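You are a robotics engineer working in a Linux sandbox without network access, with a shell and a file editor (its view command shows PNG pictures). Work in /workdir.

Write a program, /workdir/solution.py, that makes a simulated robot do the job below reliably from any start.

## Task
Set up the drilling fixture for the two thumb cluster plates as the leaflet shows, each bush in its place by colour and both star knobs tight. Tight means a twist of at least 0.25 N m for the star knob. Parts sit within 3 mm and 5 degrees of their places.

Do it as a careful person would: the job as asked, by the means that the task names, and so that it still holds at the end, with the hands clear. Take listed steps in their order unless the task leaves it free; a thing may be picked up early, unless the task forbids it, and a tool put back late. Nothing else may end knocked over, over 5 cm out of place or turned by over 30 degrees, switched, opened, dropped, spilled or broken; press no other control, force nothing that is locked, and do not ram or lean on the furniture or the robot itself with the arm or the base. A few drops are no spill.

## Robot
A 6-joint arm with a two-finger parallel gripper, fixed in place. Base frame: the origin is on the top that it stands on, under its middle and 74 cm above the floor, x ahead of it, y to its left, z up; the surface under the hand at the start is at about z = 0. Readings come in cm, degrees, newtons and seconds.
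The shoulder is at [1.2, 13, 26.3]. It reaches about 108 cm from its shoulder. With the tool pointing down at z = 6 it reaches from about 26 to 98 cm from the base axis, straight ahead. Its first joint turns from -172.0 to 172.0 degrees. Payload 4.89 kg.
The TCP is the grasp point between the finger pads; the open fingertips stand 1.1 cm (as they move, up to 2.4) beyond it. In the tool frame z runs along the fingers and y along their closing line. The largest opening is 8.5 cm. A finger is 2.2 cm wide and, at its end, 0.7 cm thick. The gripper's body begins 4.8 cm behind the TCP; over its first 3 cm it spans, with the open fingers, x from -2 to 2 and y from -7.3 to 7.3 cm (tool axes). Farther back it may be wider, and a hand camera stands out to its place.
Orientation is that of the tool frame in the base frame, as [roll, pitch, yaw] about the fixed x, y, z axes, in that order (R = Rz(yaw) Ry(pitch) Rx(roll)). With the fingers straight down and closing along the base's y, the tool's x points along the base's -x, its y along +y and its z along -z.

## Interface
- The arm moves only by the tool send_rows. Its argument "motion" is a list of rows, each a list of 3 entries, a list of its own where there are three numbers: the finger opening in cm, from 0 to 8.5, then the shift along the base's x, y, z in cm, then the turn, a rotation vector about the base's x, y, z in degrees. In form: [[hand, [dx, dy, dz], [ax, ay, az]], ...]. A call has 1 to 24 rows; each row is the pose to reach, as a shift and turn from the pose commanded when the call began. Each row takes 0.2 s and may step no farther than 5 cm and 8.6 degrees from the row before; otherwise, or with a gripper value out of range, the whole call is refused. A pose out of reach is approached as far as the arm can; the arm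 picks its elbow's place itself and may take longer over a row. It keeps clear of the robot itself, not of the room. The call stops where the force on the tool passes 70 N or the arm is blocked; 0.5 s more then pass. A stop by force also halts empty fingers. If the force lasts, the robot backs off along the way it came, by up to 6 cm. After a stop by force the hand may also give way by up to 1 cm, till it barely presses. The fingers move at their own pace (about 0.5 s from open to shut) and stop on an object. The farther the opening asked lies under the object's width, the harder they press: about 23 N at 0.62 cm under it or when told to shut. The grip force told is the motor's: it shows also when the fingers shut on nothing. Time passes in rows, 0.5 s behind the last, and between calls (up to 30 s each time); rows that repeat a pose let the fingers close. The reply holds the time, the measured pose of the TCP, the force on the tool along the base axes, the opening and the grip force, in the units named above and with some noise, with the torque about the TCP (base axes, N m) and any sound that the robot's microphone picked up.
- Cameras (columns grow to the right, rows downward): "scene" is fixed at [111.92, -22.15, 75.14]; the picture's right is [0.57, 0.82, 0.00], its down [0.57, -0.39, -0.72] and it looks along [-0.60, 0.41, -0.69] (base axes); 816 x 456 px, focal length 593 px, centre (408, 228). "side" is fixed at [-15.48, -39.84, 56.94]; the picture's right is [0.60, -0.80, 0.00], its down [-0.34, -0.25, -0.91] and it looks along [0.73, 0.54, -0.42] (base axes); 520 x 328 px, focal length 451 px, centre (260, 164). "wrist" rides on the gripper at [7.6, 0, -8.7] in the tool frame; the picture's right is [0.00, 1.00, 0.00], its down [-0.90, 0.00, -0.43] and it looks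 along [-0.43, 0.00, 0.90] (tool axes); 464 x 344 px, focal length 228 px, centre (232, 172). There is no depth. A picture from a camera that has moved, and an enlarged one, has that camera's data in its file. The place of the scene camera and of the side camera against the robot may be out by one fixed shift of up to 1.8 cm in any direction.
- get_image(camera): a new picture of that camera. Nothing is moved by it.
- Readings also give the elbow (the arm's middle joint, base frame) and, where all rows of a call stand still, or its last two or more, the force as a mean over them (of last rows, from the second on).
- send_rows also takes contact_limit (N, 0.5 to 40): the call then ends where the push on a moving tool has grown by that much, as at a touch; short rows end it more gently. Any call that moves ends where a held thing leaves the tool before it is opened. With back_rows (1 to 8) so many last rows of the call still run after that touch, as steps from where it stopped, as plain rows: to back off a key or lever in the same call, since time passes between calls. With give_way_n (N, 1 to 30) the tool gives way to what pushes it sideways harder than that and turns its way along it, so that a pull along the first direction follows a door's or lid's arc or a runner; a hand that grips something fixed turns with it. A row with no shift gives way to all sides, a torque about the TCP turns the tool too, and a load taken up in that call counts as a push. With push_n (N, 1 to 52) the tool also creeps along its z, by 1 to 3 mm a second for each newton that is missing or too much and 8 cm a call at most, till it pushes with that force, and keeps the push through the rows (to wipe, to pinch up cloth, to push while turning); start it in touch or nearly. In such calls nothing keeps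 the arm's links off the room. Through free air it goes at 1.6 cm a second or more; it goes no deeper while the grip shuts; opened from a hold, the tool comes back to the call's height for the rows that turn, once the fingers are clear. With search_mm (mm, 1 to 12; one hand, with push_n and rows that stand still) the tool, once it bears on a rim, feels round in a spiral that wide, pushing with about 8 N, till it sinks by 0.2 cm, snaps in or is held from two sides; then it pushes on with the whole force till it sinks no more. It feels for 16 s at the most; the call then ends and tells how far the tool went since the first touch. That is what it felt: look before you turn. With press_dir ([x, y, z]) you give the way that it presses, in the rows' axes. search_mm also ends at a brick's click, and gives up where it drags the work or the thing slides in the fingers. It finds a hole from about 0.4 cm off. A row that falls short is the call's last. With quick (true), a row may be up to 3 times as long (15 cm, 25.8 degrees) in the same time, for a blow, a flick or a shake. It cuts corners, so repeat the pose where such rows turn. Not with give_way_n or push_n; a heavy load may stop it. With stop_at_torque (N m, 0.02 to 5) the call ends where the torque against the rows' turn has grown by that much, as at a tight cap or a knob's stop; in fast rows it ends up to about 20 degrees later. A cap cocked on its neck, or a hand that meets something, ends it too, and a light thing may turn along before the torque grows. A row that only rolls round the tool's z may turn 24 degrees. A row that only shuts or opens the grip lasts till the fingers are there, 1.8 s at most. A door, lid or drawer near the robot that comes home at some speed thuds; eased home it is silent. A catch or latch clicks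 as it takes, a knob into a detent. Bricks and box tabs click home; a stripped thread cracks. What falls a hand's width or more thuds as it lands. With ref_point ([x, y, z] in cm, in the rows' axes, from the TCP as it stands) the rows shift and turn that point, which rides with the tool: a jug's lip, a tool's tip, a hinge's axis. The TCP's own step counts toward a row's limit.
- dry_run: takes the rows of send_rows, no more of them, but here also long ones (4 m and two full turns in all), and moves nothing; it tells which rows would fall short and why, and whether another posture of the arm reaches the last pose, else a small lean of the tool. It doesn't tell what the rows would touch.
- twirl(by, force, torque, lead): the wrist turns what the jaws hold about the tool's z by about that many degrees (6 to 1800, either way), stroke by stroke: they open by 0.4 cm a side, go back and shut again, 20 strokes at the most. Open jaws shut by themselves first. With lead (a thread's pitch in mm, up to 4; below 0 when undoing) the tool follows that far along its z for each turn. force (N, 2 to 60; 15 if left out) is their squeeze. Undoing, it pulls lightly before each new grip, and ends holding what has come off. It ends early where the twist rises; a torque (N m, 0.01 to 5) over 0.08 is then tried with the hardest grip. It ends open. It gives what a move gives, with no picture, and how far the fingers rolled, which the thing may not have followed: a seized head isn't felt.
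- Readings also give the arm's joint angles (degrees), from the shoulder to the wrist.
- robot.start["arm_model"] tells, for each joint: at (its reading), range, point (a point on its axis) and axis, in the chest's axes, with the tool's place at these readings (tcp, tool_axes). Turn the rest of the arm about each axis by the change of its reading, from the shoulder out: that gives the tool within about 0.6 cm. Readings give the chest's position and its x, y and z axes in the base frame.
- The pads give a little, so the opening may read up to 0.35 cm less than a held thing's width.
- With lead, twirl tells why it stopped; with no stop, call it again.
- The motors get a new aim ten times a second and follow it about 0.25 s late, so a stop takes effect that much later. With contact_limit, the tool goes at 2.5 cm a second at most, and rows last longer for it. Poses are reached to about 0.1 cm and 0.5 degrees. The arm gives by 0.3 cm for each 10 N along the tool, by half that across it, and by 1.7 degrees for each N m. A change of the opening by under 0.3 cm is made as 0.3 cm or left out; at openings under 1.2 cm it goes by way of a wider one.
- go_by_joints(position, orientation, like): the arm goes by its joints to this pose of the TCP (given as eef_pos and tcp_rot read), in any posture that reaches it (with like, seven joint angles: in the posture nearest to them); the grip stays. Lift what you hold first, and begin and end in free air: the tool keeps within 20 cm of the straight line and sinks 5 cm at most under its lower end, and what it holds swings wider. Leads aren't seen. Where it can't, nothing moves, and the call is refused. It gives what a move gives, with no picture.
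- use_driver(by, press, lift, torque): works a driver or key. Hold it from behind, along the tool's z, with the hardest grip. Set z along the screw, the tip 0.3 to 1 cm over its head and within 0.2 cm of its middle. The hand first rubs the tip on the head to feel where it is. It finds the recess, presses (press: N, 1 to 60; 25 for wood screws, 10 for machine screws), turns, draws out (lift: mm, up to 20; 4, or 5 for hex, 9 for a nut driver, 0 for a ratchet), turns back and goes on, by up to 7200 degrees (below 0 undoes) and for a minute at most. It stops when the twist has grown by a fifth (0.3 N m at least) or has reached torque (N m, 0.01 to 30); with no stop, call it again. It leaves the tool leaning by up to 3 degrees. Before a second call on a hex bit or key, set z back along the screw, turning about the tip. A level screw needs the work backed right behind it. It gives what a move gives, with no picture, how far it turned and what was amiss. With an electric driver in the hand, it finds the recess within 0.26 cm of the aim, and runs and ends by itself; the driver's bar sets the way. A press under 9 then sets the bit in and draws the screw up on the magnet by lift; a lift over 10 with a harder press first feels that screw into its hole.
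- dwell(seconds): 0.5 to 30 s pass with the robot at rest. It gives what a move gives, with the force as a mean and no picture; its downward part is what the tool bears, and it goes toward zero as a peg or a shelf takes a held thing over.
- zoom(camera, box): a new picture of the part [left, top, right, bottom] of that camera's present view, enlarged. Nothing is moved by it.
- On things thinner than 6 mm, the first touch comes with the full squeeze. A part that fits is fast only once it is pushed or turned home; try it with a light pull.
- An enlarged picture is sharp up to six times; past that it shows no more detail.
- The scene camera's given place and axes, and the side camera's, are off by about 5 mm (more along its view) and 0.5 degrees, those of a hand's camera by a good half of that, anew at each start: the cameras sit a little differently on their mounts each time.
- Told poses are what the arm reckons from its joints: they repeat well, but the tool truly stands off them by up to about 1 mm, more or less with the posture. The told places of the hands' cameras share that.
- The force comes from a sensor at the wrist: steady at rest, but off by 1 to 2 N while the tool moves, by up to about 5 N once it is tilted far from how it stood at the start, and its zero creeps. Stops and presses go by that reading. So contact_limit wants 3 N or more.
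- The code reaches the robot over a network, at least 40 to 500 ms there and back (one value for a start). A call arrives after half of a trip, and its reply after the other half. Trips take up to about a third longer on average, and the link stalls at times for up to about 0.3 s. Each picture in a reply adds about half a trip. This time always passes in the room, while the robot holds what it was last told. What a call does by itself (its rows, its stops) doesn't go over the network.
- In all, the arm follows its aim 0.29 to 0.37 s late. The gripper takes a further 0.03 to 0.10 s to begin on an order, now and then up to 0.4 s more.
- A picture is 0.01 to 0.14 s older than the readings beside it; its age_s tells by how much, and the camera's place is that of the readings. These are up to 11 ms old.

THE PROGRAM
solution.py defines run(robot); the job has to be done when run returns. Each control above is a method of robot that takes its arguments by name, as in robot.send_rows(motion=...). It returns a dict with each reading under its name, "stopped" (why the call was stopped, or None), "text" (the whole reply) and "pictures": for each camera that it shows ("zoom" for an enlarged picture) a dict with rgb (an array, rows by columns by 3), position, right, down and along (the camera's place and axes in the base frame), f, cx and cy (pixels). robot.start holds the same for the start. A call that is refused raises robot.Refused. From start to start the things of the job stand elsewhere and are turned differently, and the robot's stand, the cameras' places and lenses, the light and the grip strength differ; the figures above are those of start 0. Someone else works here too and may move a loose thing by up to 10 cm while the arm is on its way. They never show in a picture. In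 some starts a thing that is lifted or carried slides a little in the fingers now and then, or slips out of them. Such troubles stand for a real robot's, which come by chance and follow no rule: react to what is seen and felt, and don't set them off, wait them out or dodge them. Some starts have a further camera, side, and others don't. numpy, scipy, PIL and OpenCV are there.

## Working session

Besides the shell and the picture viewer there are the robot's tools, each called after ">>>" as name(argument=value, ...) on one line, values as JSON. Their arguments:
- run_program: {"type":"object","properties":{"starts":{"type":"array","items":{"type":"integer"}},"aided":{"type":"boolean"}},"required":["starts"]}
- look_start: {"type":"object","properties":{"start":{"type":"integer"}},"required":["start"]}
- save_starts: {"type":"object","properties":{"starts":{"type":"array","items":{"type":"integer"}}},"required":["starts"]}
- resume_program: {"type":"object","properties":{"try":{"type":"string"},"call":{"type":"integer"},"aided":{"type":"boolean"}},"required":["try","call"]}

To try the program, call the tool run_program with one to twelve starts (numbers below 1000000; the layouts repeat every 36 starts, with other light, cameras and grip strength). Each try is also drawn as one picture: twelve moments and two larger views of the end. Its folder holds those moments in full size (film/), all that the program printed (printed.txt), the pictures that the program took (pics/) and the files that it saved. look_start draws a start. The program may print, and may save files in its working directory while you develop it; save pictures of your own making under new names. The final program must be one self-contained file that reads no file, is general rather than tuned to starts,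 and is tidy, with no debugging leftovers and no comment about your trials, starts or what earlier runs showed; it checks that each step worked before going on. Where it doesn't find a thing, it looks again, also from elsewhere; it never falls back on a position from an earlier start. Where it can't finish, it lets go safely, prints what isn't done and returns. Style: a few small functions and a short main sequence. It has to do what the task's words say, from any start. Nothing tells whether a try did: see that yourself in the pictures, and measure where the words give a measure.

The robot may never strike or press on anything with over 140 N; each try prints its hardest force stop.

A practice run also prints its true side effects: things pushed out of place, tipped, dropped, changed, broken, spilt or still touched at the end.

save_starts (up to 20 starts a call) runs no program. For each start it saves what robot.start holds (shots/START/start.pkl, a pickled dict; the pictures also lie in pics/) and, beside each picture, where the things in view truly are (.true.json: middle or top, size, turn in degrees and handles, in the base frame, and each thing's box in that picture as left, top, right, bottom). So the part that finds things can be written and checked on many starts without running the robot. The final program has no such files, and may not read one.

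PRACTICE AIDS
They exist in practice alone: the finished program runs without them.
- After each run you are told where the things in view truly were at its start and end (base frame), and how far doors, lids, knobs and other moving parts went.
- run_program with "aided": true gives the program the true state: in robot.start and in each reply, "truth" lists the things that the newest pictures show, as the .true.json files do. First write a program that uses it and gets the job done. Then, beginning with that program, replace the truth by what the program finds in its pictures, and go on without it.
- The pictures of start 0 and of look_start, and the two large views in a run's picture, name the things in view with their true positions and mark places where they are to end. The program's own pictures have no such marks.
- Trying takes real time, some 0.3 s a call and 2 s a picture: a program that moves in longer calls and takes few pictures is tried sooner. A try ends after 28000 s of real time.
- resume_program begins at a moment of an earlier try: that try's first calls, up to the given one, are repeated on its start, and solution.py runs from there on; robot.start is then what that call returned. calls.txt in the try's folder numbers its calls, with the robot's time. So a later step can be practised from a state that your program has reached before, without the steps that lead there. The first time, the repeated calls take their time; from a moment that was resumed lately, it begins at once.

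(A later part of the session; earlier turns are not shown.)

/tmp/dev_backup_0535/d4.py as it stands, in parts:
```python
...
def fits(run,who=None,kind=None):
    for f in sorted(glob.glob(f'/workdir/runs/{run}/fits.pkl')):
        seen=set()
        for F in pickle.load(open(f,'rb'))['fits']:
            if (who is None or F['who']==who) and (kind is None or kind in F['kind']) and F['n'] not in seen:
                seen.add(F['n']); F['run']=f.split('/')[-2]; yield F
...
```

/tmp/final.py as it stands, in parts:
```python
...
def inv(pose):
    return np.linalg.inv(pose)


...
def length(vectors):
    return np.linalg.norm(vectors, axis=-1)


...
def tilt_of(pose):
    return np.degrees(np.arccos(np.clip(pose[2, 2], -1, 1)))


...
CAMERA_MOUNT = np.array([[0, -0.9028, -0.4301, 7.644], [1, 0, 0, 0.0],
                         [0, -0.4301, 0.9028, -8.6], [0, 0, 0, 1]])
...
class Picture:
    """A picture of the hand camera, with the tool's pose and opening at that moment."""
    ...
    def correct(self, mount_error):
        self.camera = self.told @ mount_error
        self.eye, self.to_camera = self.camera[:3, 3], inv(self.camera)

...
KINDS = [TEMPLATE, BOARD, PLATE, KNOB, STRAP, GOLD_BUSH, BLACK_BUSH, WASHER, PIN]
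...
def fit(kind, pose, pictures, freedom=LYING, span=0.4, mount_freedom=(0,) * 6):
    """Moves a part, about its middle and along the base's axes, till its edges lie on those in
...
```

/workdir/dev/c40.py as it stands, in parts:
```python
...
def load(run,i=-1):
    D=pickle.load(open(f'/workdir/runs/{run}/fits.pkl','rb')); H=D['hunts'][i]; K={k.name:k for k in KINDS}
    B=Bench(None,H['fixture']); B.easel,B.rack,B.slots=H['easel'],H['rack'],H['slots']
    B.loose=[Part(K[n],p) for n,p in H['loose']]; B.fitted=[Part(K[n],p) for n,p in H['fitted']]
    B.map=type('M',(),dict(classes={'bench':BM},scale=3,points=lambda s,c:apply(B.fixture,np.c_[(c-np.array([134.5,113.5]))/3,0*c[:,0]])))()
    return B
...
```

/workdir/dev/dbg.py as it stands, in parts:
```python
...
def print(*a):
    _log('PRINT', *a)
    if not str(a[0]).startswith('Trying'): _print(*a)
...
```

```bash
cd /workdir; ls runs/042_start13 runs/042_start13/film; cat runs/042_start13/printed.txt | head -60; echo; grep -n "bush\|template" runs/032_start63/log.txt | grep -v "near\|stock" | cut -c1-260; grep -n "search_mm" runs/032_start63/log.txt | cut -c1-330
```

```text
runs/042_start13:
calls.txt
film
film.png
fits.pkl
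log.txt
pics
printed.txt
solution.py

runs/042_start13/film:
00_0s.png
01_36s.png
02_84s.png
03_122s.png
04_200s.png
05_287s.png
06_448s.png
07_623s.png
08_769s.png
09_899s.png
10_1105s.png
11_1286s.png
FAILED the clamp washer could not be fitted
t=1286 retries=23 hunts=13 rss=290MB

65: 279.4 c200    plan drill template [ -1.48 -15.73   0.  ] tilt 0 to [0.  0.  3.3] 0 cpu 0.6 dry 0 slant 0/0 tool [ 0.   -0.    2.19] take 0.4/6.80 leave 0.0/6.80
66: 288.1 c204      fit take_hold drill template share 0.85 d [-0.05  0.08  0.  ] rot [ 0.    0.   -0.12]
68: 302.2 c213      fit look_in_hand drill template share 0.27 d [-0.1   0.02  0.  ] rot [ 0.   -0.    1.09]
69: 302.2 c213      fit look_in_hand drill template share 0.93 d [ 0.03 -0.12 -0.37] rot [-0.19  0.75 -0.16]
72: 310.9 c219      fit is_seen_at drill template share 0.96 d [-0.12  0.1   0.  ] rot [ 0.   0.  -0.2]
73: 310.9 c219  DONE drill template
75: 315.6 c225    plan gold bush [22.79  9.31  0.  ] tilt 0 to [-3.6 -1.3  3.4] 0 cpu 2.2 dry 0 slant 0/0 tool [ 0.  -0.   3.6] take 0.0/3.15 leave 0.1/3.15
76: 323.1 c229      fit take_hold gold bush share 0.00 d [0.12 0.31 0.  ] rot [ 0.  0. -0.]
77: 323.1 c229  PRINT Trying again: the gold bush is no longer where it was.
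79: 330.5 c236    plan gold bush [19.7  13.99  0.97] tilt 90 to [-3.6 -1.3  3.4] 0 cpu 0.4 dry 0 None
80: 330.5 c236    plan gold bush [19.7  13.99  0.97] tilt 90 to [  4.83 -21.17   0.  ] 0 cpu 0.4 dry 0 None
81: 330.5 c237    plan gold bush [19.7  13.99  0.97] tilt 90 to [  4.23 -21.77   0.45] 63 cpu 0.4 dry 0 slant 18/9 tool [-2.12  0.    2.06] take 0.9/3.15 leave 0.3/3.15
82: 341.2 c241      fit take_hold gold bush share 0.72 d [ 0.05  0.06 -0.  ] rot [-0.   0.   1.6]
86: 376.2 c265    HUNT gold bush at [  4.9  -21.14   2.  ] cpu 4 ('mid', array([ 47.76, -36.94,   0.78]), 'fx', array([  4.89, -20.84,   0.78]), 'tilt 63 share 0.78') truth []
87: 376.2 c266    plan gold bush [  4.05 -20.73   0.35] tilt 63 to [-3.6 -1.3  3.4] 0 cpu 2.7 dry 0 slant 45/18 tool [-0.8  -0.    3.83] take 1.5/3.15 leave 1.0/3.15
88: 389.3 c270      fit take_hold gold bush share 0.80 d [ 0.01 -0.06  0.  ] rot [-0.    0.   -0.11]
90: 403.7 c279      fit look_in_hand gold bush share 0.77 d [-0.07 -0.13  0.  ] rot [-0. -0. -0.]
91: 403.7 c279      fit look_in_hand gold bush share 0.88 d [0.12 0.09 0.2 ] rot [ 1.6  -0.77 -0.  ]
95: 423.7 c286      fit is_seen_at gold bush share 0.75 d [-0.12  0.26  0.  ] rot [ 0.    0.   -0.08]
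96: 423.7 c286  DONE gold bush
98: 429.2 c292    plan gold bush [25.96 -3.1   0.6 ] tilt 0 to [3.  1.3 3.4] 0 cpu 1.8 dry 0 slant 0/0 tool [0.  0.  3.6] take 0.0/3.15 leave 0.0/3.15
99: 438.5 c296      fit take_hold gold bush share 0.90 d [-0.01  0.02  0.  ] rot [0. 0. 0.]
101: 451.1 c305      fit look_in_hand gold bush share 0.86 d [ 0.11 -0.2   0.  ] rot [-0. -0.  0.]
102: 451.1 c305      fit look_in_hand gold bush share 0.96 d [ 0.02 -0.11  0.14] rot [ 0.99  1.53 -0.  ]
104: 458.8 c311      fit is_seen_at gold bush share 0.91 d [-0.12  0.15  0.  ] rot [0.   0.   0.02]
105: 458.8 c311  DONE gold bush
107: 463.5 c317    plan black bush [ 16.92 -20.25   0.  ] tilt 0 to [-1.4  1.3  3.4] 0 cpu 2.0 dry 0 slant 0/0 tool [ 0.  -0.   3.6] take 0.0/3.15 leave 0.0/3.15
108: 471.0 c321      fit take_hold black bush share 0.93 d [-0.02  0.01  0.  ] rot [0. 0. 0.]
110: 483.5 c330      fit look_in_hand black bush share 0.84 d [ 0.16 -0.09 -0.  ] rot [ 0. -0.  0.]
111: 483.5 c330      fit look_in_hand black bush share 0.93 d [ 0.09 -0.08  0.05] rot [-0.05  1.77 -0.01]
113: 491.5 c336      fit is_seen_at black bush share 0.92 d [-0.22  0.09  0.  ] rot [ 0.    0.   -0.02]
114: 491.5 c336  DONE black bush
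116: 497.7 c342    plan black bush [ 35.   -14.71   0.  ] tilt 0 to [ 0.8 -1.3  3.4] 0 cpu 2.0 dry 0 slant 0/0 tool [ 0.   -0.    3.48] take 0.0/3.15 leave 1.0/3.15
117: 507.7 c346      fit take_hold black bush share 0.92 d [-0.01 -0.04  0.  ] rot [0. 0. 0.]
119: 520.8 c355      fit look_in_hand black bush share 0.82 d [0.11 0.13 0.  ] rot [0. 0. 0.]
120: 520.8 c355      fit look_in_hand black bush share 0.83 d [-0.    0.03  0.17] rot [-1.87  3.17 -0.01]
124: 532.5 c362      fit is_seen_at black bush share 0.94 d [-0.24  0.04  0.  ] rot [ 0.    0.   -0.01]
125: 532.5 c362  DONE black bush
94: 420.7 c283      send_rows {'push_n': 10, 'search_mm': 4, 'press_dir': [0, 0, -1]} | stopped in row 3: it sank and bears again, or is held from two sides; the commanded pose is now the measured one [-3.86 -0.6   7.1 ] [-0.7 -2.   2.9] w 1.93 []
123: 529.5 c359      send_rows {'push_n': 10, 'search_mm': 4, 'press_dir': [0, 0, -1]} | stopped in row 3: it sank and bears again, or is held from two sides; the commanded pose is now the measured one [ 0.6  -1.44  6.88] [-0.2 -0.2  1.4] w 1.95 []
162: 675.9 c460      send_rows {'push_n': 10, 'search_mm': 4, 'press_dir': [0, 0, -1]} |  1.0]] stopped in row 3: it sank and bears again, or is held from two sides; the commanded pose is now the measured one [ 9.71 -0.03  7.72] [ 1.6 -0.4 -0.2] w 2.2 []
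185: 769.3 c523      send_rows {'push_n': 8, 'search_mm': 3} | stopped in row 3: it sank and bears again, or is held from two sides; the commanded pose is now the measured one [-9.76  0.06  9.85] [-1.3  0.2  1.3] w 3.92 []
213:1034.0 c591      send_rows {'push_n': 8, 'search_mm': 3} |  1.0]] stopped in row 3: it sank and bears again, or is held from two sides; the commanded pose is now the measured one [9.82 0.01 9.8 ] [1.4 1.  2.1] w 3.92 []
```

```bash
cd /workdir; for s in 25 28; do echo == $s; grep -n "bush\|template\|search_mm\|lower missing" runs/042_start$s/log.txt | grep -v "near\|stock\|plan\|HUNT\|take_hold" | cut -c1-300 | sed -n '/template/,/strap/p' | head -70; done
```

```text
== 25
95: 414.5 c246    DROP drill template [ 8.32 10.44  9.61]
100: 456.7 c268      lower missing 0.05 w 6.85
101: 466.3 c275      fit look_in_hand drill template share 0.99 d [-0.04  0.09 -0.  ] rot [-0.    0.   -0.03]
102: 466.3 c275      fit look_in_hand drill template share 0.99 d [-0.04  0.09 -0.  ] rot [-0.21 -0.05 -0.03]
103: 470.1 c276    DROP drill template [-0.01  0.02  5.76]
105: 473.5 c279      fit is_seen_at drill template share 0.98 d [-0.04  0.03 -0.  ] rot [0.   0.   0.07]
106: 473.5 c279  DONE drill template
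110: 491.2 c291      lower missing -0.04 w 3.19
111: 499.1 c297      fit look_in_hand gold bush share 0.92 d [0.03 0.03 0.  ] rot [-0.  0.  0.]
112: 499.1 c297      fit look_in_hand gold bush share 0.98 d [-0.02  0.08  0.08] rot [ 1.48  2.   -0.02]
114: 504.5 c300      lower missing 0.84 w 2.01
115: 522.7 c301      send_rows {'push_n': 10, 'search_mm': 4, 'press_dir': [0, 0, -1]} |  1.0]] [-3.87 -1.47  6.73] [ 9.6 -3.9  5.7] w 2.01 []
116: 526.6 c304      fit is_seen_at gold bush share 0.93 d [-0.23  0.12  0.  ] rot [ 0.    0.   -0.05]
117: 526.6 c304  DONE gold bush
123: 547.1 c316      lower missing -0.00 w 3.16
124: 556.9 c323      fit look_in_hand gold bush share 0.90 d [-0.04  0.   -0.  ] rot [ 0. -0. -0.]
125: 556.9 c323      fit look_in_hand gold bush share 0.92 d [-0.08  0.04  0.06] rot [ 1.55  1.25 -0.  ]
127: 561.9 c326      lower missing 1.00 w 1.92
128: 566.5 c327      send_rows {'push_n': 10, 'search_mm': 4, 'press_dir': [0, 0, -1]} | stopped in row 3: it sank and bears again, or is held from two sides; the commanded pose is now the measured one [2.94 1.23 7.  ] [-0.1  0.5  0.7] w 1.92 []
129: 570.0 c330      fit is_seen_at gold bush share 0.94 d [-0.11  0.11  0.  ] rot [ 0.    0.   -0.05]
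130: 570.0 c330  DONE gold bush
134: 587.1 c342      lower missing -0.00 w 3.13
135: 594.7 c348      fit look_in_hand black bush share 0.92 d [0.02 0.01 0.  ] rot [-0.  0. -0.]
136: 594.7 c348      fit look_in_hand black bush share 0.92 d [-0.01  0.01  0.03] rot [-0.41  2.54 -0.  ]
138: 599.9 c351      lower missing 1.00 w 1.95
139: 607.6 c352      send_rows {'push_n': 10, 'search_mm': 4, 'press_dir': [0, 0, -1]} | stopped in row 3: it sank and bears again, or is held from two sides; the commanded pose is now the measured one [-1.31  1.13  6.91] [0.1 0.1 0.9] w 1.92 []
140: 611.1 c355      fit is_seen_at black bush share 0.92 d [-0.07 -0.06  0.  ] rot [ 0.    0.   -0.05]
141: 611.1 c355  DONE black bush
146: 638.6 c371      lower missing -0.01 w 3.13
147: 650.3 c377    DROP black bush [ 7.19 -5.96  5.47]
152: 687.9 c399      lower missing 0.01 w 3.13
153: 696.6 c405      fit look_in_hand black bush share 0.85 d [-0.05  0.04  0.  ] rot [ 0. -0. -0.]
154: 696.6 c405      fit look_in_hand black bush share 0.93 d [-0.06  0.03  0.01] rot [-1.66  1.69 -0.  ]
155: 700.1 c406    DROP black bush [ 0.82 -1.27  4.84]
157: 703.5 c409      fit is_seen_at black bush share 0.90 d [ 0.04 -0.01  0.  ] rot [ 0.    0.   -0.07]
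158: 703.5 c409  DONE black bush
162: 723.2 c421      lower missing 0.01 w 3.41
169: 774.8 c448      lower missing 0.01 w 3.41
175: 824.2 c474      lower missing 0.00 w 3.44
178: 841.6 c484      lower missing 0.11 w 2.20
184: 865.6 c499      lower missing -0.05 w 3.35
195: 947.5 c548      lower missing -0.03 w 3.44
201: 993.5 c571      lower missing 0.04 w 3.44
204:1011.0 c581      lower missing 0.13 w 2.20
211:1032.7 c596      lower missing 0.03 w 3.47
218:1083.8 c625      lower missing -0.04 w 3.44
221:1100.8 c635      lower missing 0.05 w 2.23
227:1122.8 c650      lower missing 0.04 w 3.44
230:1138.1 c660      lower missing -0.00 w 2.23
236:1160.1 c675      lower missing 0.01 w 5.24
262:1255.1 c722      lower missing 0.00 w 0.00
283:1307.5 c743      lower missing 0.03 w 0.00
304:1353.6 c763      lower missing 0.05 w 0.00
325:1400.0 c784      lower missing -0.01 w 0.00
346:1452.2 c806      lower missing 0.00 w 0.00
367:1498.2 c826      lower missing 0.00 w 0.00
388:1544.5 c847      lower missing 0.01 w 0.00
409:1592.1 c868      lower missing 0.01 w 0.00
415:1621.3 c884      lower missing -0.03 w 5.24
422:1664.6 c909      lower missing -0.00 w 5.21
429:1709.1 c935      lower missing -0.05 w 5.24
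431:1722.6 c942      lower missing 0.28 w 3.91
435:1757.3 c963      lower missing 0.03 w 5.24
439:1773.2 c973      lower missing 0.76 w 3.91
== 28
229:1438.4 c813      fit look_in_hand drill template share 0.98 d [-0.06  0.04  0.  ] rot [-0.    0.    0.07]
230:1438.4 c813      fit look_in_hand drill template share 0.98 d [-0.06  0.04 -0.01] rot [0.06 0.04 0.08]
231:1441.8 c814    DROP drill template [-0.01 -0.06  5.73]
233:1445.0 c817      fit is_seen_at drill template share 0.54 d [-0.13  0.01 -0.  ] rot [0.   0.   0.88]
234:1445.0 c817  DONE drill template
238:1461.3 c829      lower missing -0.04 w 3.20
239:1470.0 c834    DROP gold bush [-1.45 -3.84  5.5 ]
244:1506.7 c856      lower missing 0.07 w 3.20
245:1513.5 c862      fit look_in_hand gold bush share 0.90 d [-0.04  0.01  0.  ] rot [-0.  0.  0.]
246:1513.5 c862      fit look_in_hand gold bush share 0.88 d [-0.09  0.03  0.07] rot [ 1.31 -0.19 -0.  ]
247:1518.7 c865      lower missing 0.05 w 1.99
248:1521.9 c868      fit is_seen_at gold bush share 0.93 d [-0.11  0.08  0.  ] rot [0.   0.   0.01]
249:1521.9 c868  DONE gold bush
253:1538.8 c880      lower missing -0.04 w 3.16
254:1546.8 c886      fit look_in_hand gold bush share 0.89 d [-0.01 -0.08 -0.  ] rot [-0.  0. -0.]
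255:1546.8 c886      fit look_in_hand gold bush share 0.90 d [-0.05 -0.07  0.05] rot [ 1.46  0.45 -0.  ]
257:1551.8 c889      lower missing 0.69 w 1.91
258:1555.9 c890      send_rows {'push_n': 10, 'search_mm': 4, 'press_dir': [0, 0, -1]} | stopped in row 3: it sank and bears again, or is held from two sides; the commanded pose is now the measured one [2.82 1.3  6.68] [-0.4 -1.2  1.9] w 1.91 []
259:1559.2 c893      fit is_seen_at gold bush share 0.88 d [-0.29 -0.1   0.  ] rot [ 0.    0.   -0.01]
260:1559.2 c893  DONE gold bush
265:1576.5 c905      lower missing -0.01 w 3.12
266:1584.6 c910    DROP black bush [5.08 3.51 6.98]
273:1621.6 c932      lower missing -0.00 w 3.12
275:1635.1 c939      lower missing 0.13 w 1.95
279:1673.7 c961      lower missing 0.02 w 3.12
280:1675.2 c962  PRINT Trying again: the black bush is not in the hand.
284:1711.9 c983      lower missing -0.05 w 3.12
285:1723.1 c990      fit look_in_hand black bush share 0.89 d [-0.17 -0.15 -0.  ] rot [-0.  0. -0.]
286:1723.1 c990      fit look_in_hand black bush share 0.84 d [-0.04 -0.07 -0.1 ] rot [-1.27  1.37  0.01]
288:1728.1 c993      lower missing 0.79 w 1.91
289:1734.5 c994      send_rows {'push_n': 10, 'search_mm': 4, 'press_dir': [0, 0, -1]} | stopped in row 3: it sank and bears again, or is held from two sides; the commanded pose is now the measured one [-2.22  1.06  6.96] [-0.5 -0.9  1.4] w 1.91 []
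290:1737.7 c997      fit is_seen_at black bush share 0.83 d [-0.38 -0.06  0.  ] rot [0.   0.   0.02]
291:1737.7 c997  DONE black bush
298:1761.0 c1009     lower missing -0.02 w 3.12
299:1771.8 c1015   DROP black bush [ 0.92 -1.31  5.49]
301:1774.9 c1018     fit is_seen_at black bush share 0.89 d [-0.07 -0.05  0.  ] rot [0.   0.   0.01]
302:1774.9 c1018 DONE black bush
306:1798.3 c1030     lower missing 0.02 w 3.39
316:1857.0 c1058     lower missing -0.04 w 7.60
318:1872.5 c1065     lower missing 0.11 w 6.40
324:1913.0 c1087     lower missing -0.00 w 7.60
325:1922.7 c1092     lower missing -0.07 w 6.40
329:1962.4 c1114     lower missing 0.04 w 3.43
333:1977.1 c1124     lower missing 2.52 w 2.18
334:1985.5 c1125     send_rows {'push_n': 10, 'search_mm': 4, 'press_dir': [0, 0, -1]} | stopped in row 3: it sank and bears again, or is held from two sides; the commanded pose is now the measured one [-9.82  0.13  6.97] [ 0.2 -1.3  1.8] w 2.18 []
341:2006.0 c1140     lower missing 0.02 w 7.60
349:2052.3 c1166     lower missing 0.01 w 7.60
351:2066.6 c1173     lower missing 0.13 w 6.40
355:2107.4 c1196     lower missing 0.01 w 3.39
361:2150.3 c1222     lower missing -0.01 w 3.43
364:2166.9 c1232     lower missing 0.14 w 2.18
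371:2188.0 c1247     lower missing 0.04 w 3.43
382:2222.0 c1271     lower missing -0.02 w 3.47
386:2235.8 c1281     lower missing 1.10 w 2.26
387:2254.1 c1282     send_rows {'push_n': 10, 'search_mm': 4, 'press_dir': [0, 0, -1]} | 0.0001, 1.0]] [9.68 0.17 7.57] [ -2.5 -11.4  10.2] w 2.26 []
394:2275.1 c1297     lower missing -0.05 w 5.19
401:2316.8 c1323     lower missing -0.01 w 5.19
405:2332.7 c1333     lower missing 1.07 w 3.94
415:2390.3 c1352     lower missing -0.02 w 5.19
```

```bash
cd /workdir; cat > /tmp/v.py <<'E'
import pickle,cv2,numpy as np
ims=[]
for run,ns in (('042_start13',(361,368,503)),('042_start25',(297,304,355))):
    D=pickle.load(open(f'runs/{run}/fits.pkl','rb')); row=[]
    for n in ns:
        F=[f for f in D['fits'] if f['n']==n][0]
        im=cv2.imdecode(F['pics'][0]['jpg'],1); row.append(cv2.resize(im,(464,344)))
    ims.append(np.hstack(row))
cv2.imwrite('/tmp/v.png',np.vstack(ims)[...,::-1])
E
python3 /tmp/v.py; grep -n "36[3-8]" runs/042_start13/calls.txt | head; sed -n 1,155p dev/p2_pic.py
```

```text
264:264 363.0 s send_rows
265:265 363.1 s zoom
266:266 363.3 s dry_run
267:267 363.5 s dry_run
268:268 365.0 s send_rows
269:269 367.3 s send_rows
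270:270 367.4 s zoom
363:363 485.6 s send_rows
364:364 487.2 s send_rows
365:365 505.1 s send_rows


# ---------------------------------------------------------------- pictures

FOCAL, PICTURE = 227.5, np.array([464, 344])
CLEAR_ROWS = 205            # above this row the open fingers hide nothing
LEAST_STEEPNESS = 0.55      # the sine of the flattest line of sight that is of use


def sample(image, pixels):
    return cv2.remap(image, pixels.astype(np.float32), None, cv2.INTER_LINEAR,
                     borderMode=cv2.BORDER_REPLICATE)


class Picture:
    """A picture of the hand camera, with the tool's pose and opening at that moment."""

    def __init__(self, data, opening, mount_error):
        self.rgb = data["rgb"].astype(np.float32)
        self.smooth = cv2.GaussianBlur(np.sqrt(self.rgb), (0, 0), 0.9)
        self.grain = 0.04 + 2.5 * np.median(length(self.smooth[::4, 1::4] - self.smooth[::4, ::4]))
        self.focal, self.centre = data["f"], np.array([data["cx"], data["cy"]]) - 0.5
        axes = Rotation.from_matrix(np.array([data["right"], data["down"], data["along"]]).T)
        self.told = twist(data["position"], axes.as_rotvec(degrees=True))
        self.tool = self.told @ inv(CAMERA_MOUNT)
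        self.opening = opening
        self.correct(mount_error)

    def correct(self, mount_error):
        self.camera = self.told @ mount_error
        self.eye, self.to_camera = self.camera[:3, 3], inv(self.camera)

    def pixels(self, points):
        v = apply(self.to_camera, points)
        return v[..., :2] / np.maximum(v[..., 2:], 1e-3) * self.focal + self.centre

    def inside(self, pixels, margin=1):
        size = np.array(self.rgb.shape[1::-1])
        return ((pixels >= margin) & (pixels <= size - 1 - margin)).all(-1)

    def shows(self, point):
        return self.inside(self.pixels(point)) and unit(self.eye - point)[2] > LEAST_STEEPNESS

    def shifted(self, point, z):
        """The point at height z that is seen where this one is."""
        return self.eye + (point - self.eye) * (z - self.eye[2]) / (point[2] - self.eye[2])

    def colours(self, points):
        pixels = self.pixels(points).reshape(-1, points.shape[-2], 2)
        return sample(self.rgb, pixels).reshape(points.shape)


class Camera:
    """The hand camera, with the error of its mount and the bench's colour in this light."""

    def __init__(self, arm):
        self.arm, self.error, self.bench = arm, np.eye(4), None

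    def take(self, *box):
        reply = self.arm.robot.zoom(camera="wrist", box=[float(side) for side in box])
        return Picture(reply["pictures"]["zoom"], self.arm.width, self.error)

    def ahead(self):
        return self.take(94, 0, 370, CLEAR_ROWS)

    def wide(self):
        return [self.take(0, 0, 276, CLEAR_ROWS), self.take(188, 0, 464, CLEAR_ROWS)]

    def close_up(self, kind, pose):
        """A picture that is enlarged to this part and a margin round it."""
        points = apply(inv(self.arm.pose @ CAMERA_MOUNT @ self.error) @ pose, kind.hull)
        pixels = points[:, :2] / points[:, 2:] * FOCAL + PICTURE / 2
        size = (np.ptp(pixels, axis=0) + 3.0 * FOCAL / points[:, 2].mean()) / PICTURE
        half = PICTURE / 2 * np.clip(size.max(), 0.25, 1)
        middle = np.clip((pixels.min(0) + pixels.max(0)) / 2, half, PICTURE - half)
        return self.take(*(middle - half), *(middle + half))


def viewpoint(point, distance, yaw, lean):
    """The tool's pose from which the camera has this point amid its clear rows."""
    tool = frame(yaw=yaw, pitch=lean) @ DOWN
    sight = unit(np.array([0, (CLEAR_ROWS - PICTURE[1]) / 2 / FOCAL, 1]))
    return frame(*(point - apply(tool @ CAMERA_MOUNT, distance * sight))) @ tool


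def bench_colour(pictures):
    """The logarithm of the blue bench's colour in this light."""
    c = np.log(np.vstack([p.rgb[::3, ::3].reshape(-1, 3) for p in pictures]) + 4)
    c = c[c[:, 1] > 3.8]
    blue = c[:, 2] - c[:, 0]
    levels = np.arange(0.1, 0.95, 0.02)
    shares = np.array([np.mean(abs(blue - level) < 0.06) for level in levels])
    bluest = levels[shares > 0.35 * shares.max()].max()
    return np.median(c[abs(blue - bluest + 0.06) < 0.16], axis=0)


def colour_classes(rgb, bench):
    """How well each colour fits each class, from 0 to 1; the bench serves as the reference."""
    def over(value, limit, soft):
        return np.clip((value - limit) / soft + 0.5, 0, 1)
    red, green, blue = np.moveaxis(np.log(rgb + 4) - bench, -1, 0)
    warm = (red - blue) / 0.39          # 0 on the bench, about 0.85 on neutral grey
    olive = green - (red + blue) / 2
    neutral = 1 - over(warm, 1.55, 0.3)
    dark = neutral * np.maximum(over(warm, 0.28, 0.2) * over(-green, 0.36, 0.2),
                                over(-green, 0.85, 0.3))
    coloured = (1 - neutral) * (1 - over(-green, 1.7, 0.4))
    yellow = coloured * over(olive, 0.115, 0.05)
    crimson = coloured * over(-olive, 0.17, 0.1)
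    grey = neutral * over(warm, 0.48, 0.25) * (1 - dark)
    return {"dark": dark, "grey": grey, "yellow": yellow, "red": crimson,
            "gold": np.maximum(yellow, over(warm, 1.15, 0.2) * over(green, 0.3, 0.2)),
            "wood": np.clip(coloured - yellow - crimson, 0, 1),
            "bench": np.clip(neutral - dark - grey, 0, 1)}


class TopView:
    """Pictures laid flat on a level plane, and sorted into colour classes."""

    def __init__(self, pictures, bench, centre, size, scale):
        self.pictures, self.pose, self.scale = pictures, centre, scale
        self.size = np.round(np.array(size) * scale).astype(int)
        points = self.points(np.stack(np.meshgrid(*map(np.arange, self.size)), -1))
        self.rgb = np.zeros(points.shape, np.float32)
        self.source = np.full(points.shape[:2], -1)
        steepest = np.full(points.shape[:2], LEAST_STEEPNESS)
        for i, picture in enumerate(pictures):
            steep = unit(picture.eye - points)[..., 2]
            take = picture.inside(picture.pixels(points)) & (steep > steepest)
            self.rgb[take] = picture.colours(points)[take]
            self.source[take], steepest[take] = i, steep[take]
        self.seen = (self.source >= 0).astype(np.float32)
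        classes = colour_classes(cv2.GaussianBlur(self.rgb, (0, 0), 0.7), bench)
        self.classes = {name: (c * self.seen).astype(np.float32) for name, c in classes.items()}

    def points(self, cells):
        xy = (np.asarray(cells) - (self.size - 1) / 2) / self.scale
        return apply(self.pose, np.concatenate([xy, np.zeros_like(xy[..., :1])], -1))

    def cells(self, points):
        return apply(inv(self.pose), points)[..., :2] * self.scale + (self.size - 1) / 2

    def share(self, colour, point, radius):
        """How much of the surroundings of this point has this colour."""
        spots = self.cells(point + np.c_[ring(radius), np.zeros(len(ring(radius)))])
        return float(sample(self.classes[colour], spots[None]).mean())

    def shows(self, points):
        cells = self.cells(points)
        inside = ((cells > 0) & (cells < self.size - 1)).all()
        return bool(inside and sample(self.seen, cells[None]).all())

    def picture_at(self, point):
        column, row = np.round(self.cells(point)).astype(int)
        return self.pictures[self.source[row, column]] if self.shows(point[None]) else None
```

View /tmp/v.png

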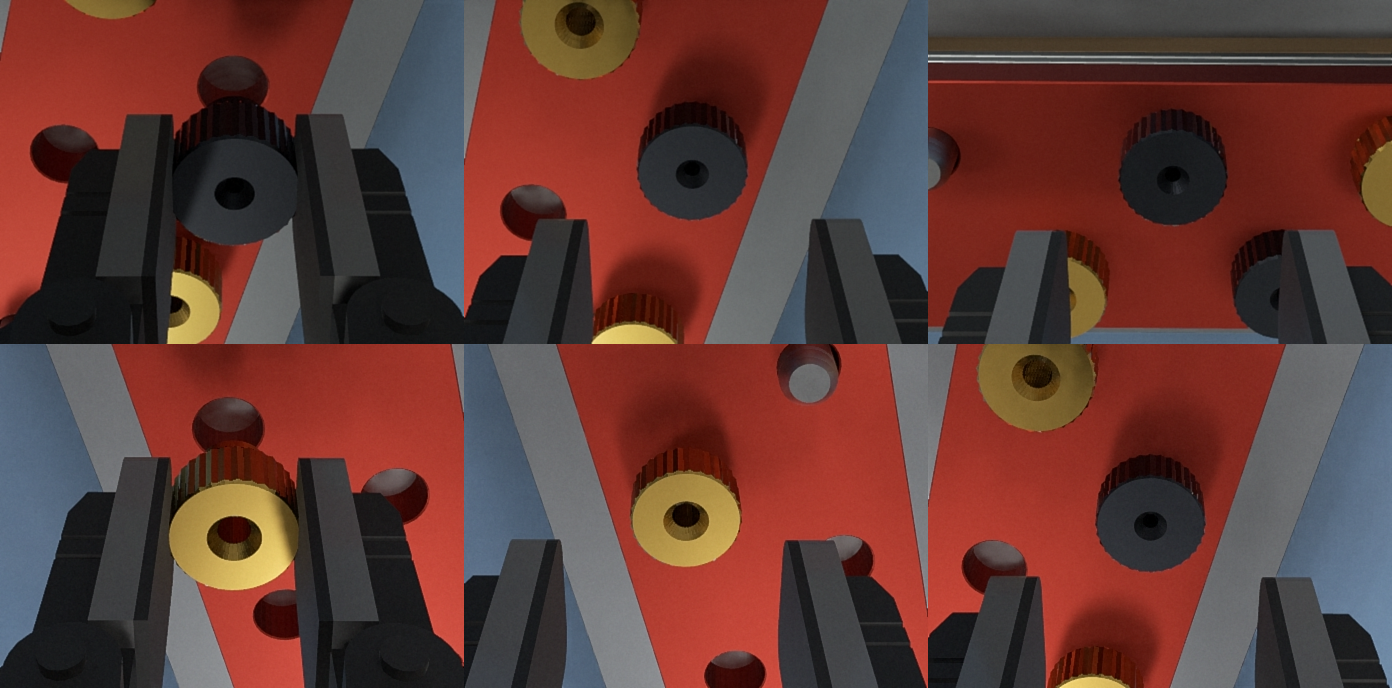

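```bash
cd /workdir/dev; cat c21.py | head -40; cat > c41.py <<'E'
from c21 import *
def pic(d):
    p=Picture.__new__(Picture); p.rgb=cv2.imdecode(d['jpg'],1).astype(np.float32)
    p.smooth=cv2.GaussianBlur(np.sqrt(p.rgb),(0,0),0.9); p.grain=0.04+2.5*np.median(length(p.smooth[::4,1::4]-p.smooth[::4,::4]))
    p.focal,p.centre,p.told,p.opening=d['focal'],d['centre'],d['told'],d['opening']; p.tool=p.told@inv(CAMERA_MOUNT); p.correct(inv(p.told)@d['camera']); return p
K={k.name:k for k in KINDS}
if __name__=='__main__':
  for run in sys.argv[1:]:
    D=pickle.load(open(f'/workdir/runs/{run}/fits.pkl','rb')); print(run)
    for f in D['fits']:
        if f['who']=='is_seen_at' and f['share']>0.45:
            k=K[f['kind']]; p=pic(f['pics'][0])
            a,s=fit(k,f['pose'],[p],(1,1,1,0,0,5),0.4)
            b,t=fit(k,f['pose'],[p],(1,1,1,6,6,5),0.4)
            print('  ',f['n'],k.name,'%.2f'%f['share'],(inv(f['guess'])@f['pose'])[:3,3].round(2),'| z free %.2f'%s,(inv(f['guess'])@a)[:3,3].round(2),'| free %.2f'%t,(inv(f['guess'])@b)[:3,3].round(2),'tilt %.1f'%tilt_of(b))
E
python3 c41.py 042_start13 042_start25 042_start28 032_start63 038_start70
```

```text
from lay import *
import time
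BM=np.zeros((228,270),np.float32); BM[25:165,10:260]=1
class A:
    def can_follow(s,*a): return True
def job(B,only=None):
    B.map=type('M',(),dict(classes={'bench':BM},scale=3,points=lambda s,c:apply(B.fixture,np.c_[(c-np.array([134.5,113.5]))/3,0*c[:,0]])))(); B.slots=[p.pose for p in B.loose if p.kind is PLATE]
    out=[]; T=B.fixture; a=A()
    for kind,places,z,entry in LEAFLET:
        for x,y in places:
            goal=T@frame(x,y,z); t=time.time(); w=None
            parts=sorted([p for p in B.loose if p.kind is kind],key=lambda p:apart(p.pose,T)); a.pose=frame(*T[:2,3],25,bearing(T[:,0]))@DOWN
            for part in parts:
                if only and kind not in only: break
                w=plan(a,B,part,turned(goal,0 if kind is KNOB else kind.order),entry+1.2-z,kind is KNOB,8.0)
                if w: break
            part=part if w else parts[0]; B.loose.remove(part); B.fitted.append(Part(kind,goal))
            if only and kind not in only: continue
            if w:
                ta,le=w; s=tilt_of(ta.tool@DOWN)
                if s>1 or ta.cost+le.cost>3: out.append(f"{kind.name[:3]} l{s:.0f} t{ta.cost:.1f} p{le.cost:.1f}"+(' %.0fs'%(time.time()-t) if time.time()-t>2 else ''))
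            else:
                B.fitted.pop(); B.loose.append(part); r=''
                if kind is PLATE: r='push%s'%[round(tilt_of(k.first@DOWN)) for k in along_stand(B,part) if k.has_room(B.obstacles(without=part),part)]
                for g in waysides(B,part,turned(goal,0 if kind is KNOB else kind.order)):
                    w=plan(a,B,part,g,2.0)
                    if w:
                        w2=plan(a,B,Part(kind,w[1].pose),turned(goal,0 if kind is KNOB else kind.order),entry+1.2-z,kind is KNOB,8.0)
                        r+=' at %s'%apply(inv(T),w[1].pose[:3,3])[:2].round(0)+' relay l%.0f/%.0f t%.1f tilt%.0f %s'%(tilt_of(w[0].tool@DOWN),tilt_of(w[1].tool@DOWN),w[0].cost,tilt_of(w[1].pose),'ok' if w2 else 'STUCK'); break
                B.loose.remove(part); B.fitted.append(Part(kind,goal))
                out.append(kind.name.upper()+' '+r+' %.0fs'%(time.time()-t))
    return out
if __name__=='__main__':
    for s in map(int,sys.argv[1:]): print(s,' | '.join(job(layout(s))),flush=True)
042_start13
   60 locating pin 0.77 [-0.05 -0.01  0.  ] | z free 0.77 [ 0.06  0.02 -0.2 ] | free 0.75 [ 0.02  0.01 -0.23] tilt 0.6
   84 locating pin 0.73 [ 0.   -0.03  0.  ] | z free 0.74 [ 0.1  0.  -0.2] | free 0.75 [ 0.06 -0.01 -0.23] tilt 0.7
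   136 backing board 0.86 [ 0.01 -0.05  0.  ] | z free 0.85 [ 0.06 -0.05 -0.05] | free 0.86 [ 0.06 -0.05 -0.04] tilt 0.0
   188 thumb cluster plate 0.95 [-0.02 -0.06  0.  ] | z free 0.94 [-0.01 -0.06 -0.04] | free 0.94 [-0.01 -0.06 -0.06] tilt 0.4
   240 thumb cluster plate 0.92 [ 0.03 -0.07  0.  ] | z free 0.93 [ 0.05 -0.07 -0.03] | free 0.94 [ 0.05 -0.07 -0.06] tilt 0.5
   265 drill template 0.98 [ 0.   -0.08  0.  ] | z free 0.97 [ 0.01 -0.08 -0.02] | free 0.96 [ 0.02 -0.08 -0.03] tilt 0.3
   291 gold bush 0.93 [-0.   -0.06  0.  ] | z free 0.92 [-0.06 -0.04  0.12] | free 0.90 [-0.07 -0.04  0.11] tilt 0.4
   315 gold bush 0.92 [ 0.02 -0.11  0.  ] | z free 0.88 [ 0.05 -0.11 -0.06] | free 0.90 [ 0.05 -0.19 -0.07] tilt 2.7
   368 black bush 0.93 [-0.2  -0.18  0.  ] | z free 0.94 [-0.23 -0.19  0.06] | free 0.95 [-0.29 -0.23  0.06] tilt 3.0
   503 black bush 0.92 [-0.21 -0.13  0.  ] | z free 0.93 [-0.21 -0.15  0.03] | free 0.92 [-0.22 -0.14  0.02] tilt 0.5
   556 clamp strap 0.78 [ 0.   -0.04  0.  ] | z free 0.86 [ 0.11 -0.04 -0.12] | free 0.81 [ 0.02 -0.04  0.01] tilt 1.4
   581 clamp strap 0.90 [ 0.06 -0.09  0.  ] | z free 0.86 [ 0.03 -0.09  0.08] | free 0.86 [ 0.05 -0.07  0.03] tilt 0.9
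   634 clamp washer 0.52 [ 0.49 -0.03  0.  ] | z free 0.51 [ 0.84  0.11 -0.83] | free 0.92 [-0.03  0.06  1.08] tilt 26.6
   666 clamp washer 0.70 [-0.05 -0.02  0.  ] | z free 0.83 [-0.03 -0.17  0.56] | free 0.84 [-0.03 -0.17  0.56] tilt 0.8
042_start25
   86 locating pin 0.80 [-0.   -0.02  0.  ] | z free 0.79 [ 0.06  0.   -0.12] | free 0.75 [-0.05 -0.03 -0.2 ] tilt 2.0
   109 locating pin 0.75 [-0.05  0.01  0.  ] | z free 0.78 [ 0.04  0.04 -0.19] | free 0.75 [-0.07  0.   -0.23] tilt 1.7
   161 backing board 0.91 [0.02 0.08 0.  ] | z free 0.89 [ 0.03  0.08 -0.04] | free 0.90 [ 0.03  0.07 -0.04] tilt 0.3
   182 thumb cluster plate 0.96 [ 0.04 -0.    0.  ] | z free 0.96 [ 0.07 -0.   -0.07] | free 0.96 [ 0.07 -0.   -0.08] tilt 0.6
   229 thumb cluster plate 0.94 [ 0.04  0.04 -0.  ] | z free 0.95 [ 0.07  0.04 -0.07] | free 0.94 [ 0.08  0.04 -0.09] tilt 0.6
   279 drill template 0.98 [-0.05 -0.01  0.  ] | z free 0.98 [-0.05 -0.01 -0.01] | free 0.98 [-0.04 -0.   -0.01] tilt 0.5
   304 gold bush 0.93 [-0.25 -0.07  0.  ] | z free 0.91 [-0.34 -0.06  0.15] | free 0.87 [-0.34 -0.07  0.14] tilt 0.5
   330 gold bush 0.94 [-0.16 -0.    0.  ] | z free 0.93 [-0.2   0.    0.08] | free 0.92 [-0.2  -0.01  0.07] tilt 0.5
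   355 black bush 0.92 [-0.01 -0.1   0.  ] | z free 0.94 [-0.04 -0.11  0.06] | free 0.96 [-0.09 -0.12  0.04] tilt 2.8
   409 black bush 0.90 [0.04 0.02 0.  ] | z free 0.92 [ 0.04 -0.02  0.09] | free 0.92 [ 0.01 -0.08  0.06] tilt 3.5
   487 clamp strap 0.75 [-0.01  0.07  0.  ] | z free 0.84 [ 0.07  0.07 -0.07] | free 0.84 [0.02 0.05 0.02] tilt 1.5
   584 clamp strap 0.84 [0.09 0.05 0.  ] | z free 0.87 [0.07 0.05 0.06] | free 0.85 [0.06 0.05 0.08] tilt 0.4
   638 clamp washer 0.78 [-0.07 -0.02  0.  ] | z free 0.74 [-0.05 -0.34  0.36] | free 0.73 [-0.06 -0.36  0.38] tilt 0.5
   663 clamp washer 0.65 [-0.04  0.04  0.  ] | z free 0.76 [-0.28 -0.    0.41] | free 0.76 [-0.26 -0.    0.38] tilt 0.5
042_start28
   94 locating pin 0.79 [ 0.02 -0.02  0.  ] | z free 0.80 [ 0.09 -0.   -0.12] | free 0.75 [-0.02 -0.03 -0.19] tilt 1.9
   282 backing board 0.93 [-0.03 -0.    0.  ] | z free 0.95 [-0.02 -0.   -0.04] | free 0.95 [-0.02 -0.   -0.04] tilt 0.1
   817 drill template 0.54 [-0.13  0.01  0.  ] | z free 0.98 [-0.07  0.05 -0.3 ] | free 0.96 [-0.07  0.06 -0.3 ] tilt 0.8
   868 gold bush 0.93 [-0.11  0.08  0.  ] | z free 0.94 [-0.01  0.05 -0.22] | free 0.94 [-0.1   0.07 -0.13] tilt 1.2
   893 gold bush 0.88 [-0.29 -0.1   0.  ] | z free 0.90 [-0.18 -0.07 -0.25] | free 0.91 [-0.21 -0.09 -0.22] tilt 0.5
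   997 black bush 0.83 [-0.38 -0.06  0.  ] | z free 0.91 [-0.26  0.   -0.18] | free 0.91 [-0.26  0.01 -0.19] tilt 0.2
   1018 black bush 0.89 [-0.07 -0.05  0.  ] | z free 0.94 [-0.07 -0.02 -0.1 ] | free 0.97 [-0.08 -0.08 -0.18] tilt 3.7
   1128 clamp strap 0.58 [0.03 0.06 0.  ] | z free 0.64 [ 0.07  0.06 -0.12] | free 0.72 [-0.1  -0.02  0.  ] tilt 6.6
   1235 clamp strap 0.69 [-0.01 -0.01  0.  ] | z free 0.67 [-0.05 -0.02  0.15] | free 0.83 [ 0.05 -0.01 -0.05] tilt 2.8
   1259 clamp washer 0.80 [-0.05  0.01  0.  ] | z free 0.80 [-0.03  0.02 -0.05] | free 0.81 [-0.26 -0.06  0.39] tilt 4.9
   1285 clamp washer 0.85 [-0.05  0.01  0.  ] | z free 0.83 [-0.29  0.    0.42] | free 0.82 [-0.25  0.01  0.34] tilt 2.2
032_start63
   67 locating pin 0.73 [-0.04  0.01  0.  ] | z free 0.75 [ 0.05  0.03 -0.15] | free 0.75 [ 0.09  0.06 -0.18] tilt 0.4
   92 locating pin 0.72 [-0.02 -0.02  0.  ] | z free 0.73 [ 0.06  0.   -0.14] | free 0.73 [ 0.06  0.   -0.14] tilt 0.0
   144 backing board 0.90 [-0.09  0.02  0.  ] | z free 0.90 [-0.09  0.02  0.02] | free 0.89 [-0.09  0.02  0.01] tilt 0.6
   169 thumb cluster plate 0.93 [-0.1  -0.05  0.  ] | z free 0.93 [-0.09 -0.05 -0.01] | free 0.93 [-0.09 -0.05 -0.02] tilt 0.5
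   194 thumb cluster plate 0.94 [-0.06 -0.07  0.  ] | z free 0.94 [-0.06 -0.07  0.  ] | free 0.94 [-0.08 -0.07 -0.01] tilt 0.4
   219 drill template 0.96 [-0.15 -0.02  0.  ] | z free 0.95 [-0.15 -0.02 -0.  ] | free 0.98 [-0.15 -0.02 -0.  ] tilt 0.9
   286 gold bush 0.75 [-0.27  0.1   0.  ] | z free 0.76 [-0.26  0.21  0.14] | free 0.76 [-0.26  0.19  0.12] tilt 0.2
   311 gold bush 0.91 [-0.19  0.02  0.  ] | z free 0.95 [-0.29  0.01  0.17] | free 0.93 [-0.27 -0.03  0.07] tilt 2.3
   336 black bush 0.92 [-0.22 -0.09  0.  ] | z free 0.89 [-0.24 -0.1   0.05] | free 0.95 [-0.31 -0.13  0.05] tilt 3.1
   362 black bush 0.94 [-0.2  -0.15  0.  ] | z free 0.92 [-0.2  -0.15  0.02] | free 0.90 [-0.22 -0.22  0.03] tilt 2.8
   387 clamp strap 0.70 [-0.1  -0.04  0.  ] | z free 0.70 [-0.09 -0.05 -0.03] | free 0.71 [-0.11 -0.04  0.02] tilt 0.5
   412 clamp strap 0.83 [-0.09 -0.03  0.  ] | z free 0.87 [-0.12 -0.03  0.07] | free 0.88 [-0.11 -0.04  0.04] tilt 0.6
   437 clamp washer 0.71 [-0.01 -0.06  0.  ] | z free 0.79 [-0.27 -0.13  0.44] | free 0.74 [-0.3  -0.14  0.48] tilt 0.7
   463 clamp washer 0.70 [ 0.   -0.04  0.  ] | z free 0.71 [-0.28 -0.12  0.5 ] | free 0.71 [-0.3  -0.12  0.54] tilt 0.4
038_start70
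   67 locating pin 0.78 [-0.01  0.04  0.  ] | z free 0.78 [ 0.08  0.06 -0.16] | free 0.77 [ 0.01  0.04 -0.2 ] tilt 1.2
   92 locating pin 0.88 [ 0.02 -0.    0.  ] | z free 0.84 [ 0.09 -0.   -0.12] | free 0.84 [-0.05  0.   -0.15] tilt 1.8
   117 backing board 0.88 [0.02 0.08 0.  ] | z free 0.89 [ 0.03  0.08 -0.04] | free 0.88 [ 0.04  0.08 -0.06] tilt 0.3
   142 thumb cluster plate 0.94 [0.06 0.05 0.  ] | z free 0.95 [ 0.07  0.04 -0.06] | free 0.95 [ 0.07  0.04 -0.08] tilt 0.4
   167 thumb cluster plate 0.94 [0.05 0.02 0.  ] | z free 0.95 [ 0.06  0.02 -0.06] | free 0.94 [ 0.05  0.02 -0.08] tilt 0.4
   192 drill template 0.96 [0.03 0.03 0.  ] | z free 0.96 [ 0.04  0.03 -0.02] | free 0.96 [ 0.04  0.04 -0.03] tilt 0.4
   217 gold bush 0.94 [0.07 0.04 0.  ] | z free 0.96 [-0.01  0.07  0.15] | free 0.95 [-0.02  0.08  0.16] tilt 0.4
   242 gold bush 0.92 [-0.04  0.06  0.  ] | z free 0.95 [-0.1   0.06  0.11] | free 0.98 [-0.12  0.05  0.11] tilt 0.9
   266 black bush 0.94 [0.01 0.02 0.  ] | z free 0.93 [-0.    0.01  0.02] | free 0.95 [-0.06 -0.03  0.02] tilt 3.0
   290 black bush 0.94 [-0.    0.02  0.  ] | z free 0.94 [-0.    0.02 -0.  ] | free 0.91 [-0.01 -0.    0.  ] tilt 0.6
   325 clamp strap 0.81 [-0.03  0.07  0.  ] | z free 0.81 [-0.02  0.08 -0.06] | free 0.82 [-0.04  0.08 -0.02] tilt 0.8
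   374 clamp strap 0.79 [0.06 0.05 0.  ] | z free 0.78 [0.05 0.05 0.04] | free 0.78 [0.04 0.05 0.04] tilt 0.1
   399 clamp washer 0.75 [-0.04  0.06  0.  ] | z free 0.74 [-0.27  0.04  0.38] | free 0.73 [-0.32  0.03  0.47] tilt 1.1
   424 clamp washer 0.77 [ 0. -0.  0.] | z free 0.76 [-0.07 -0.    0.15] | free 0.73 [-0.28 -0.04  0.48] tilt 1.2
```

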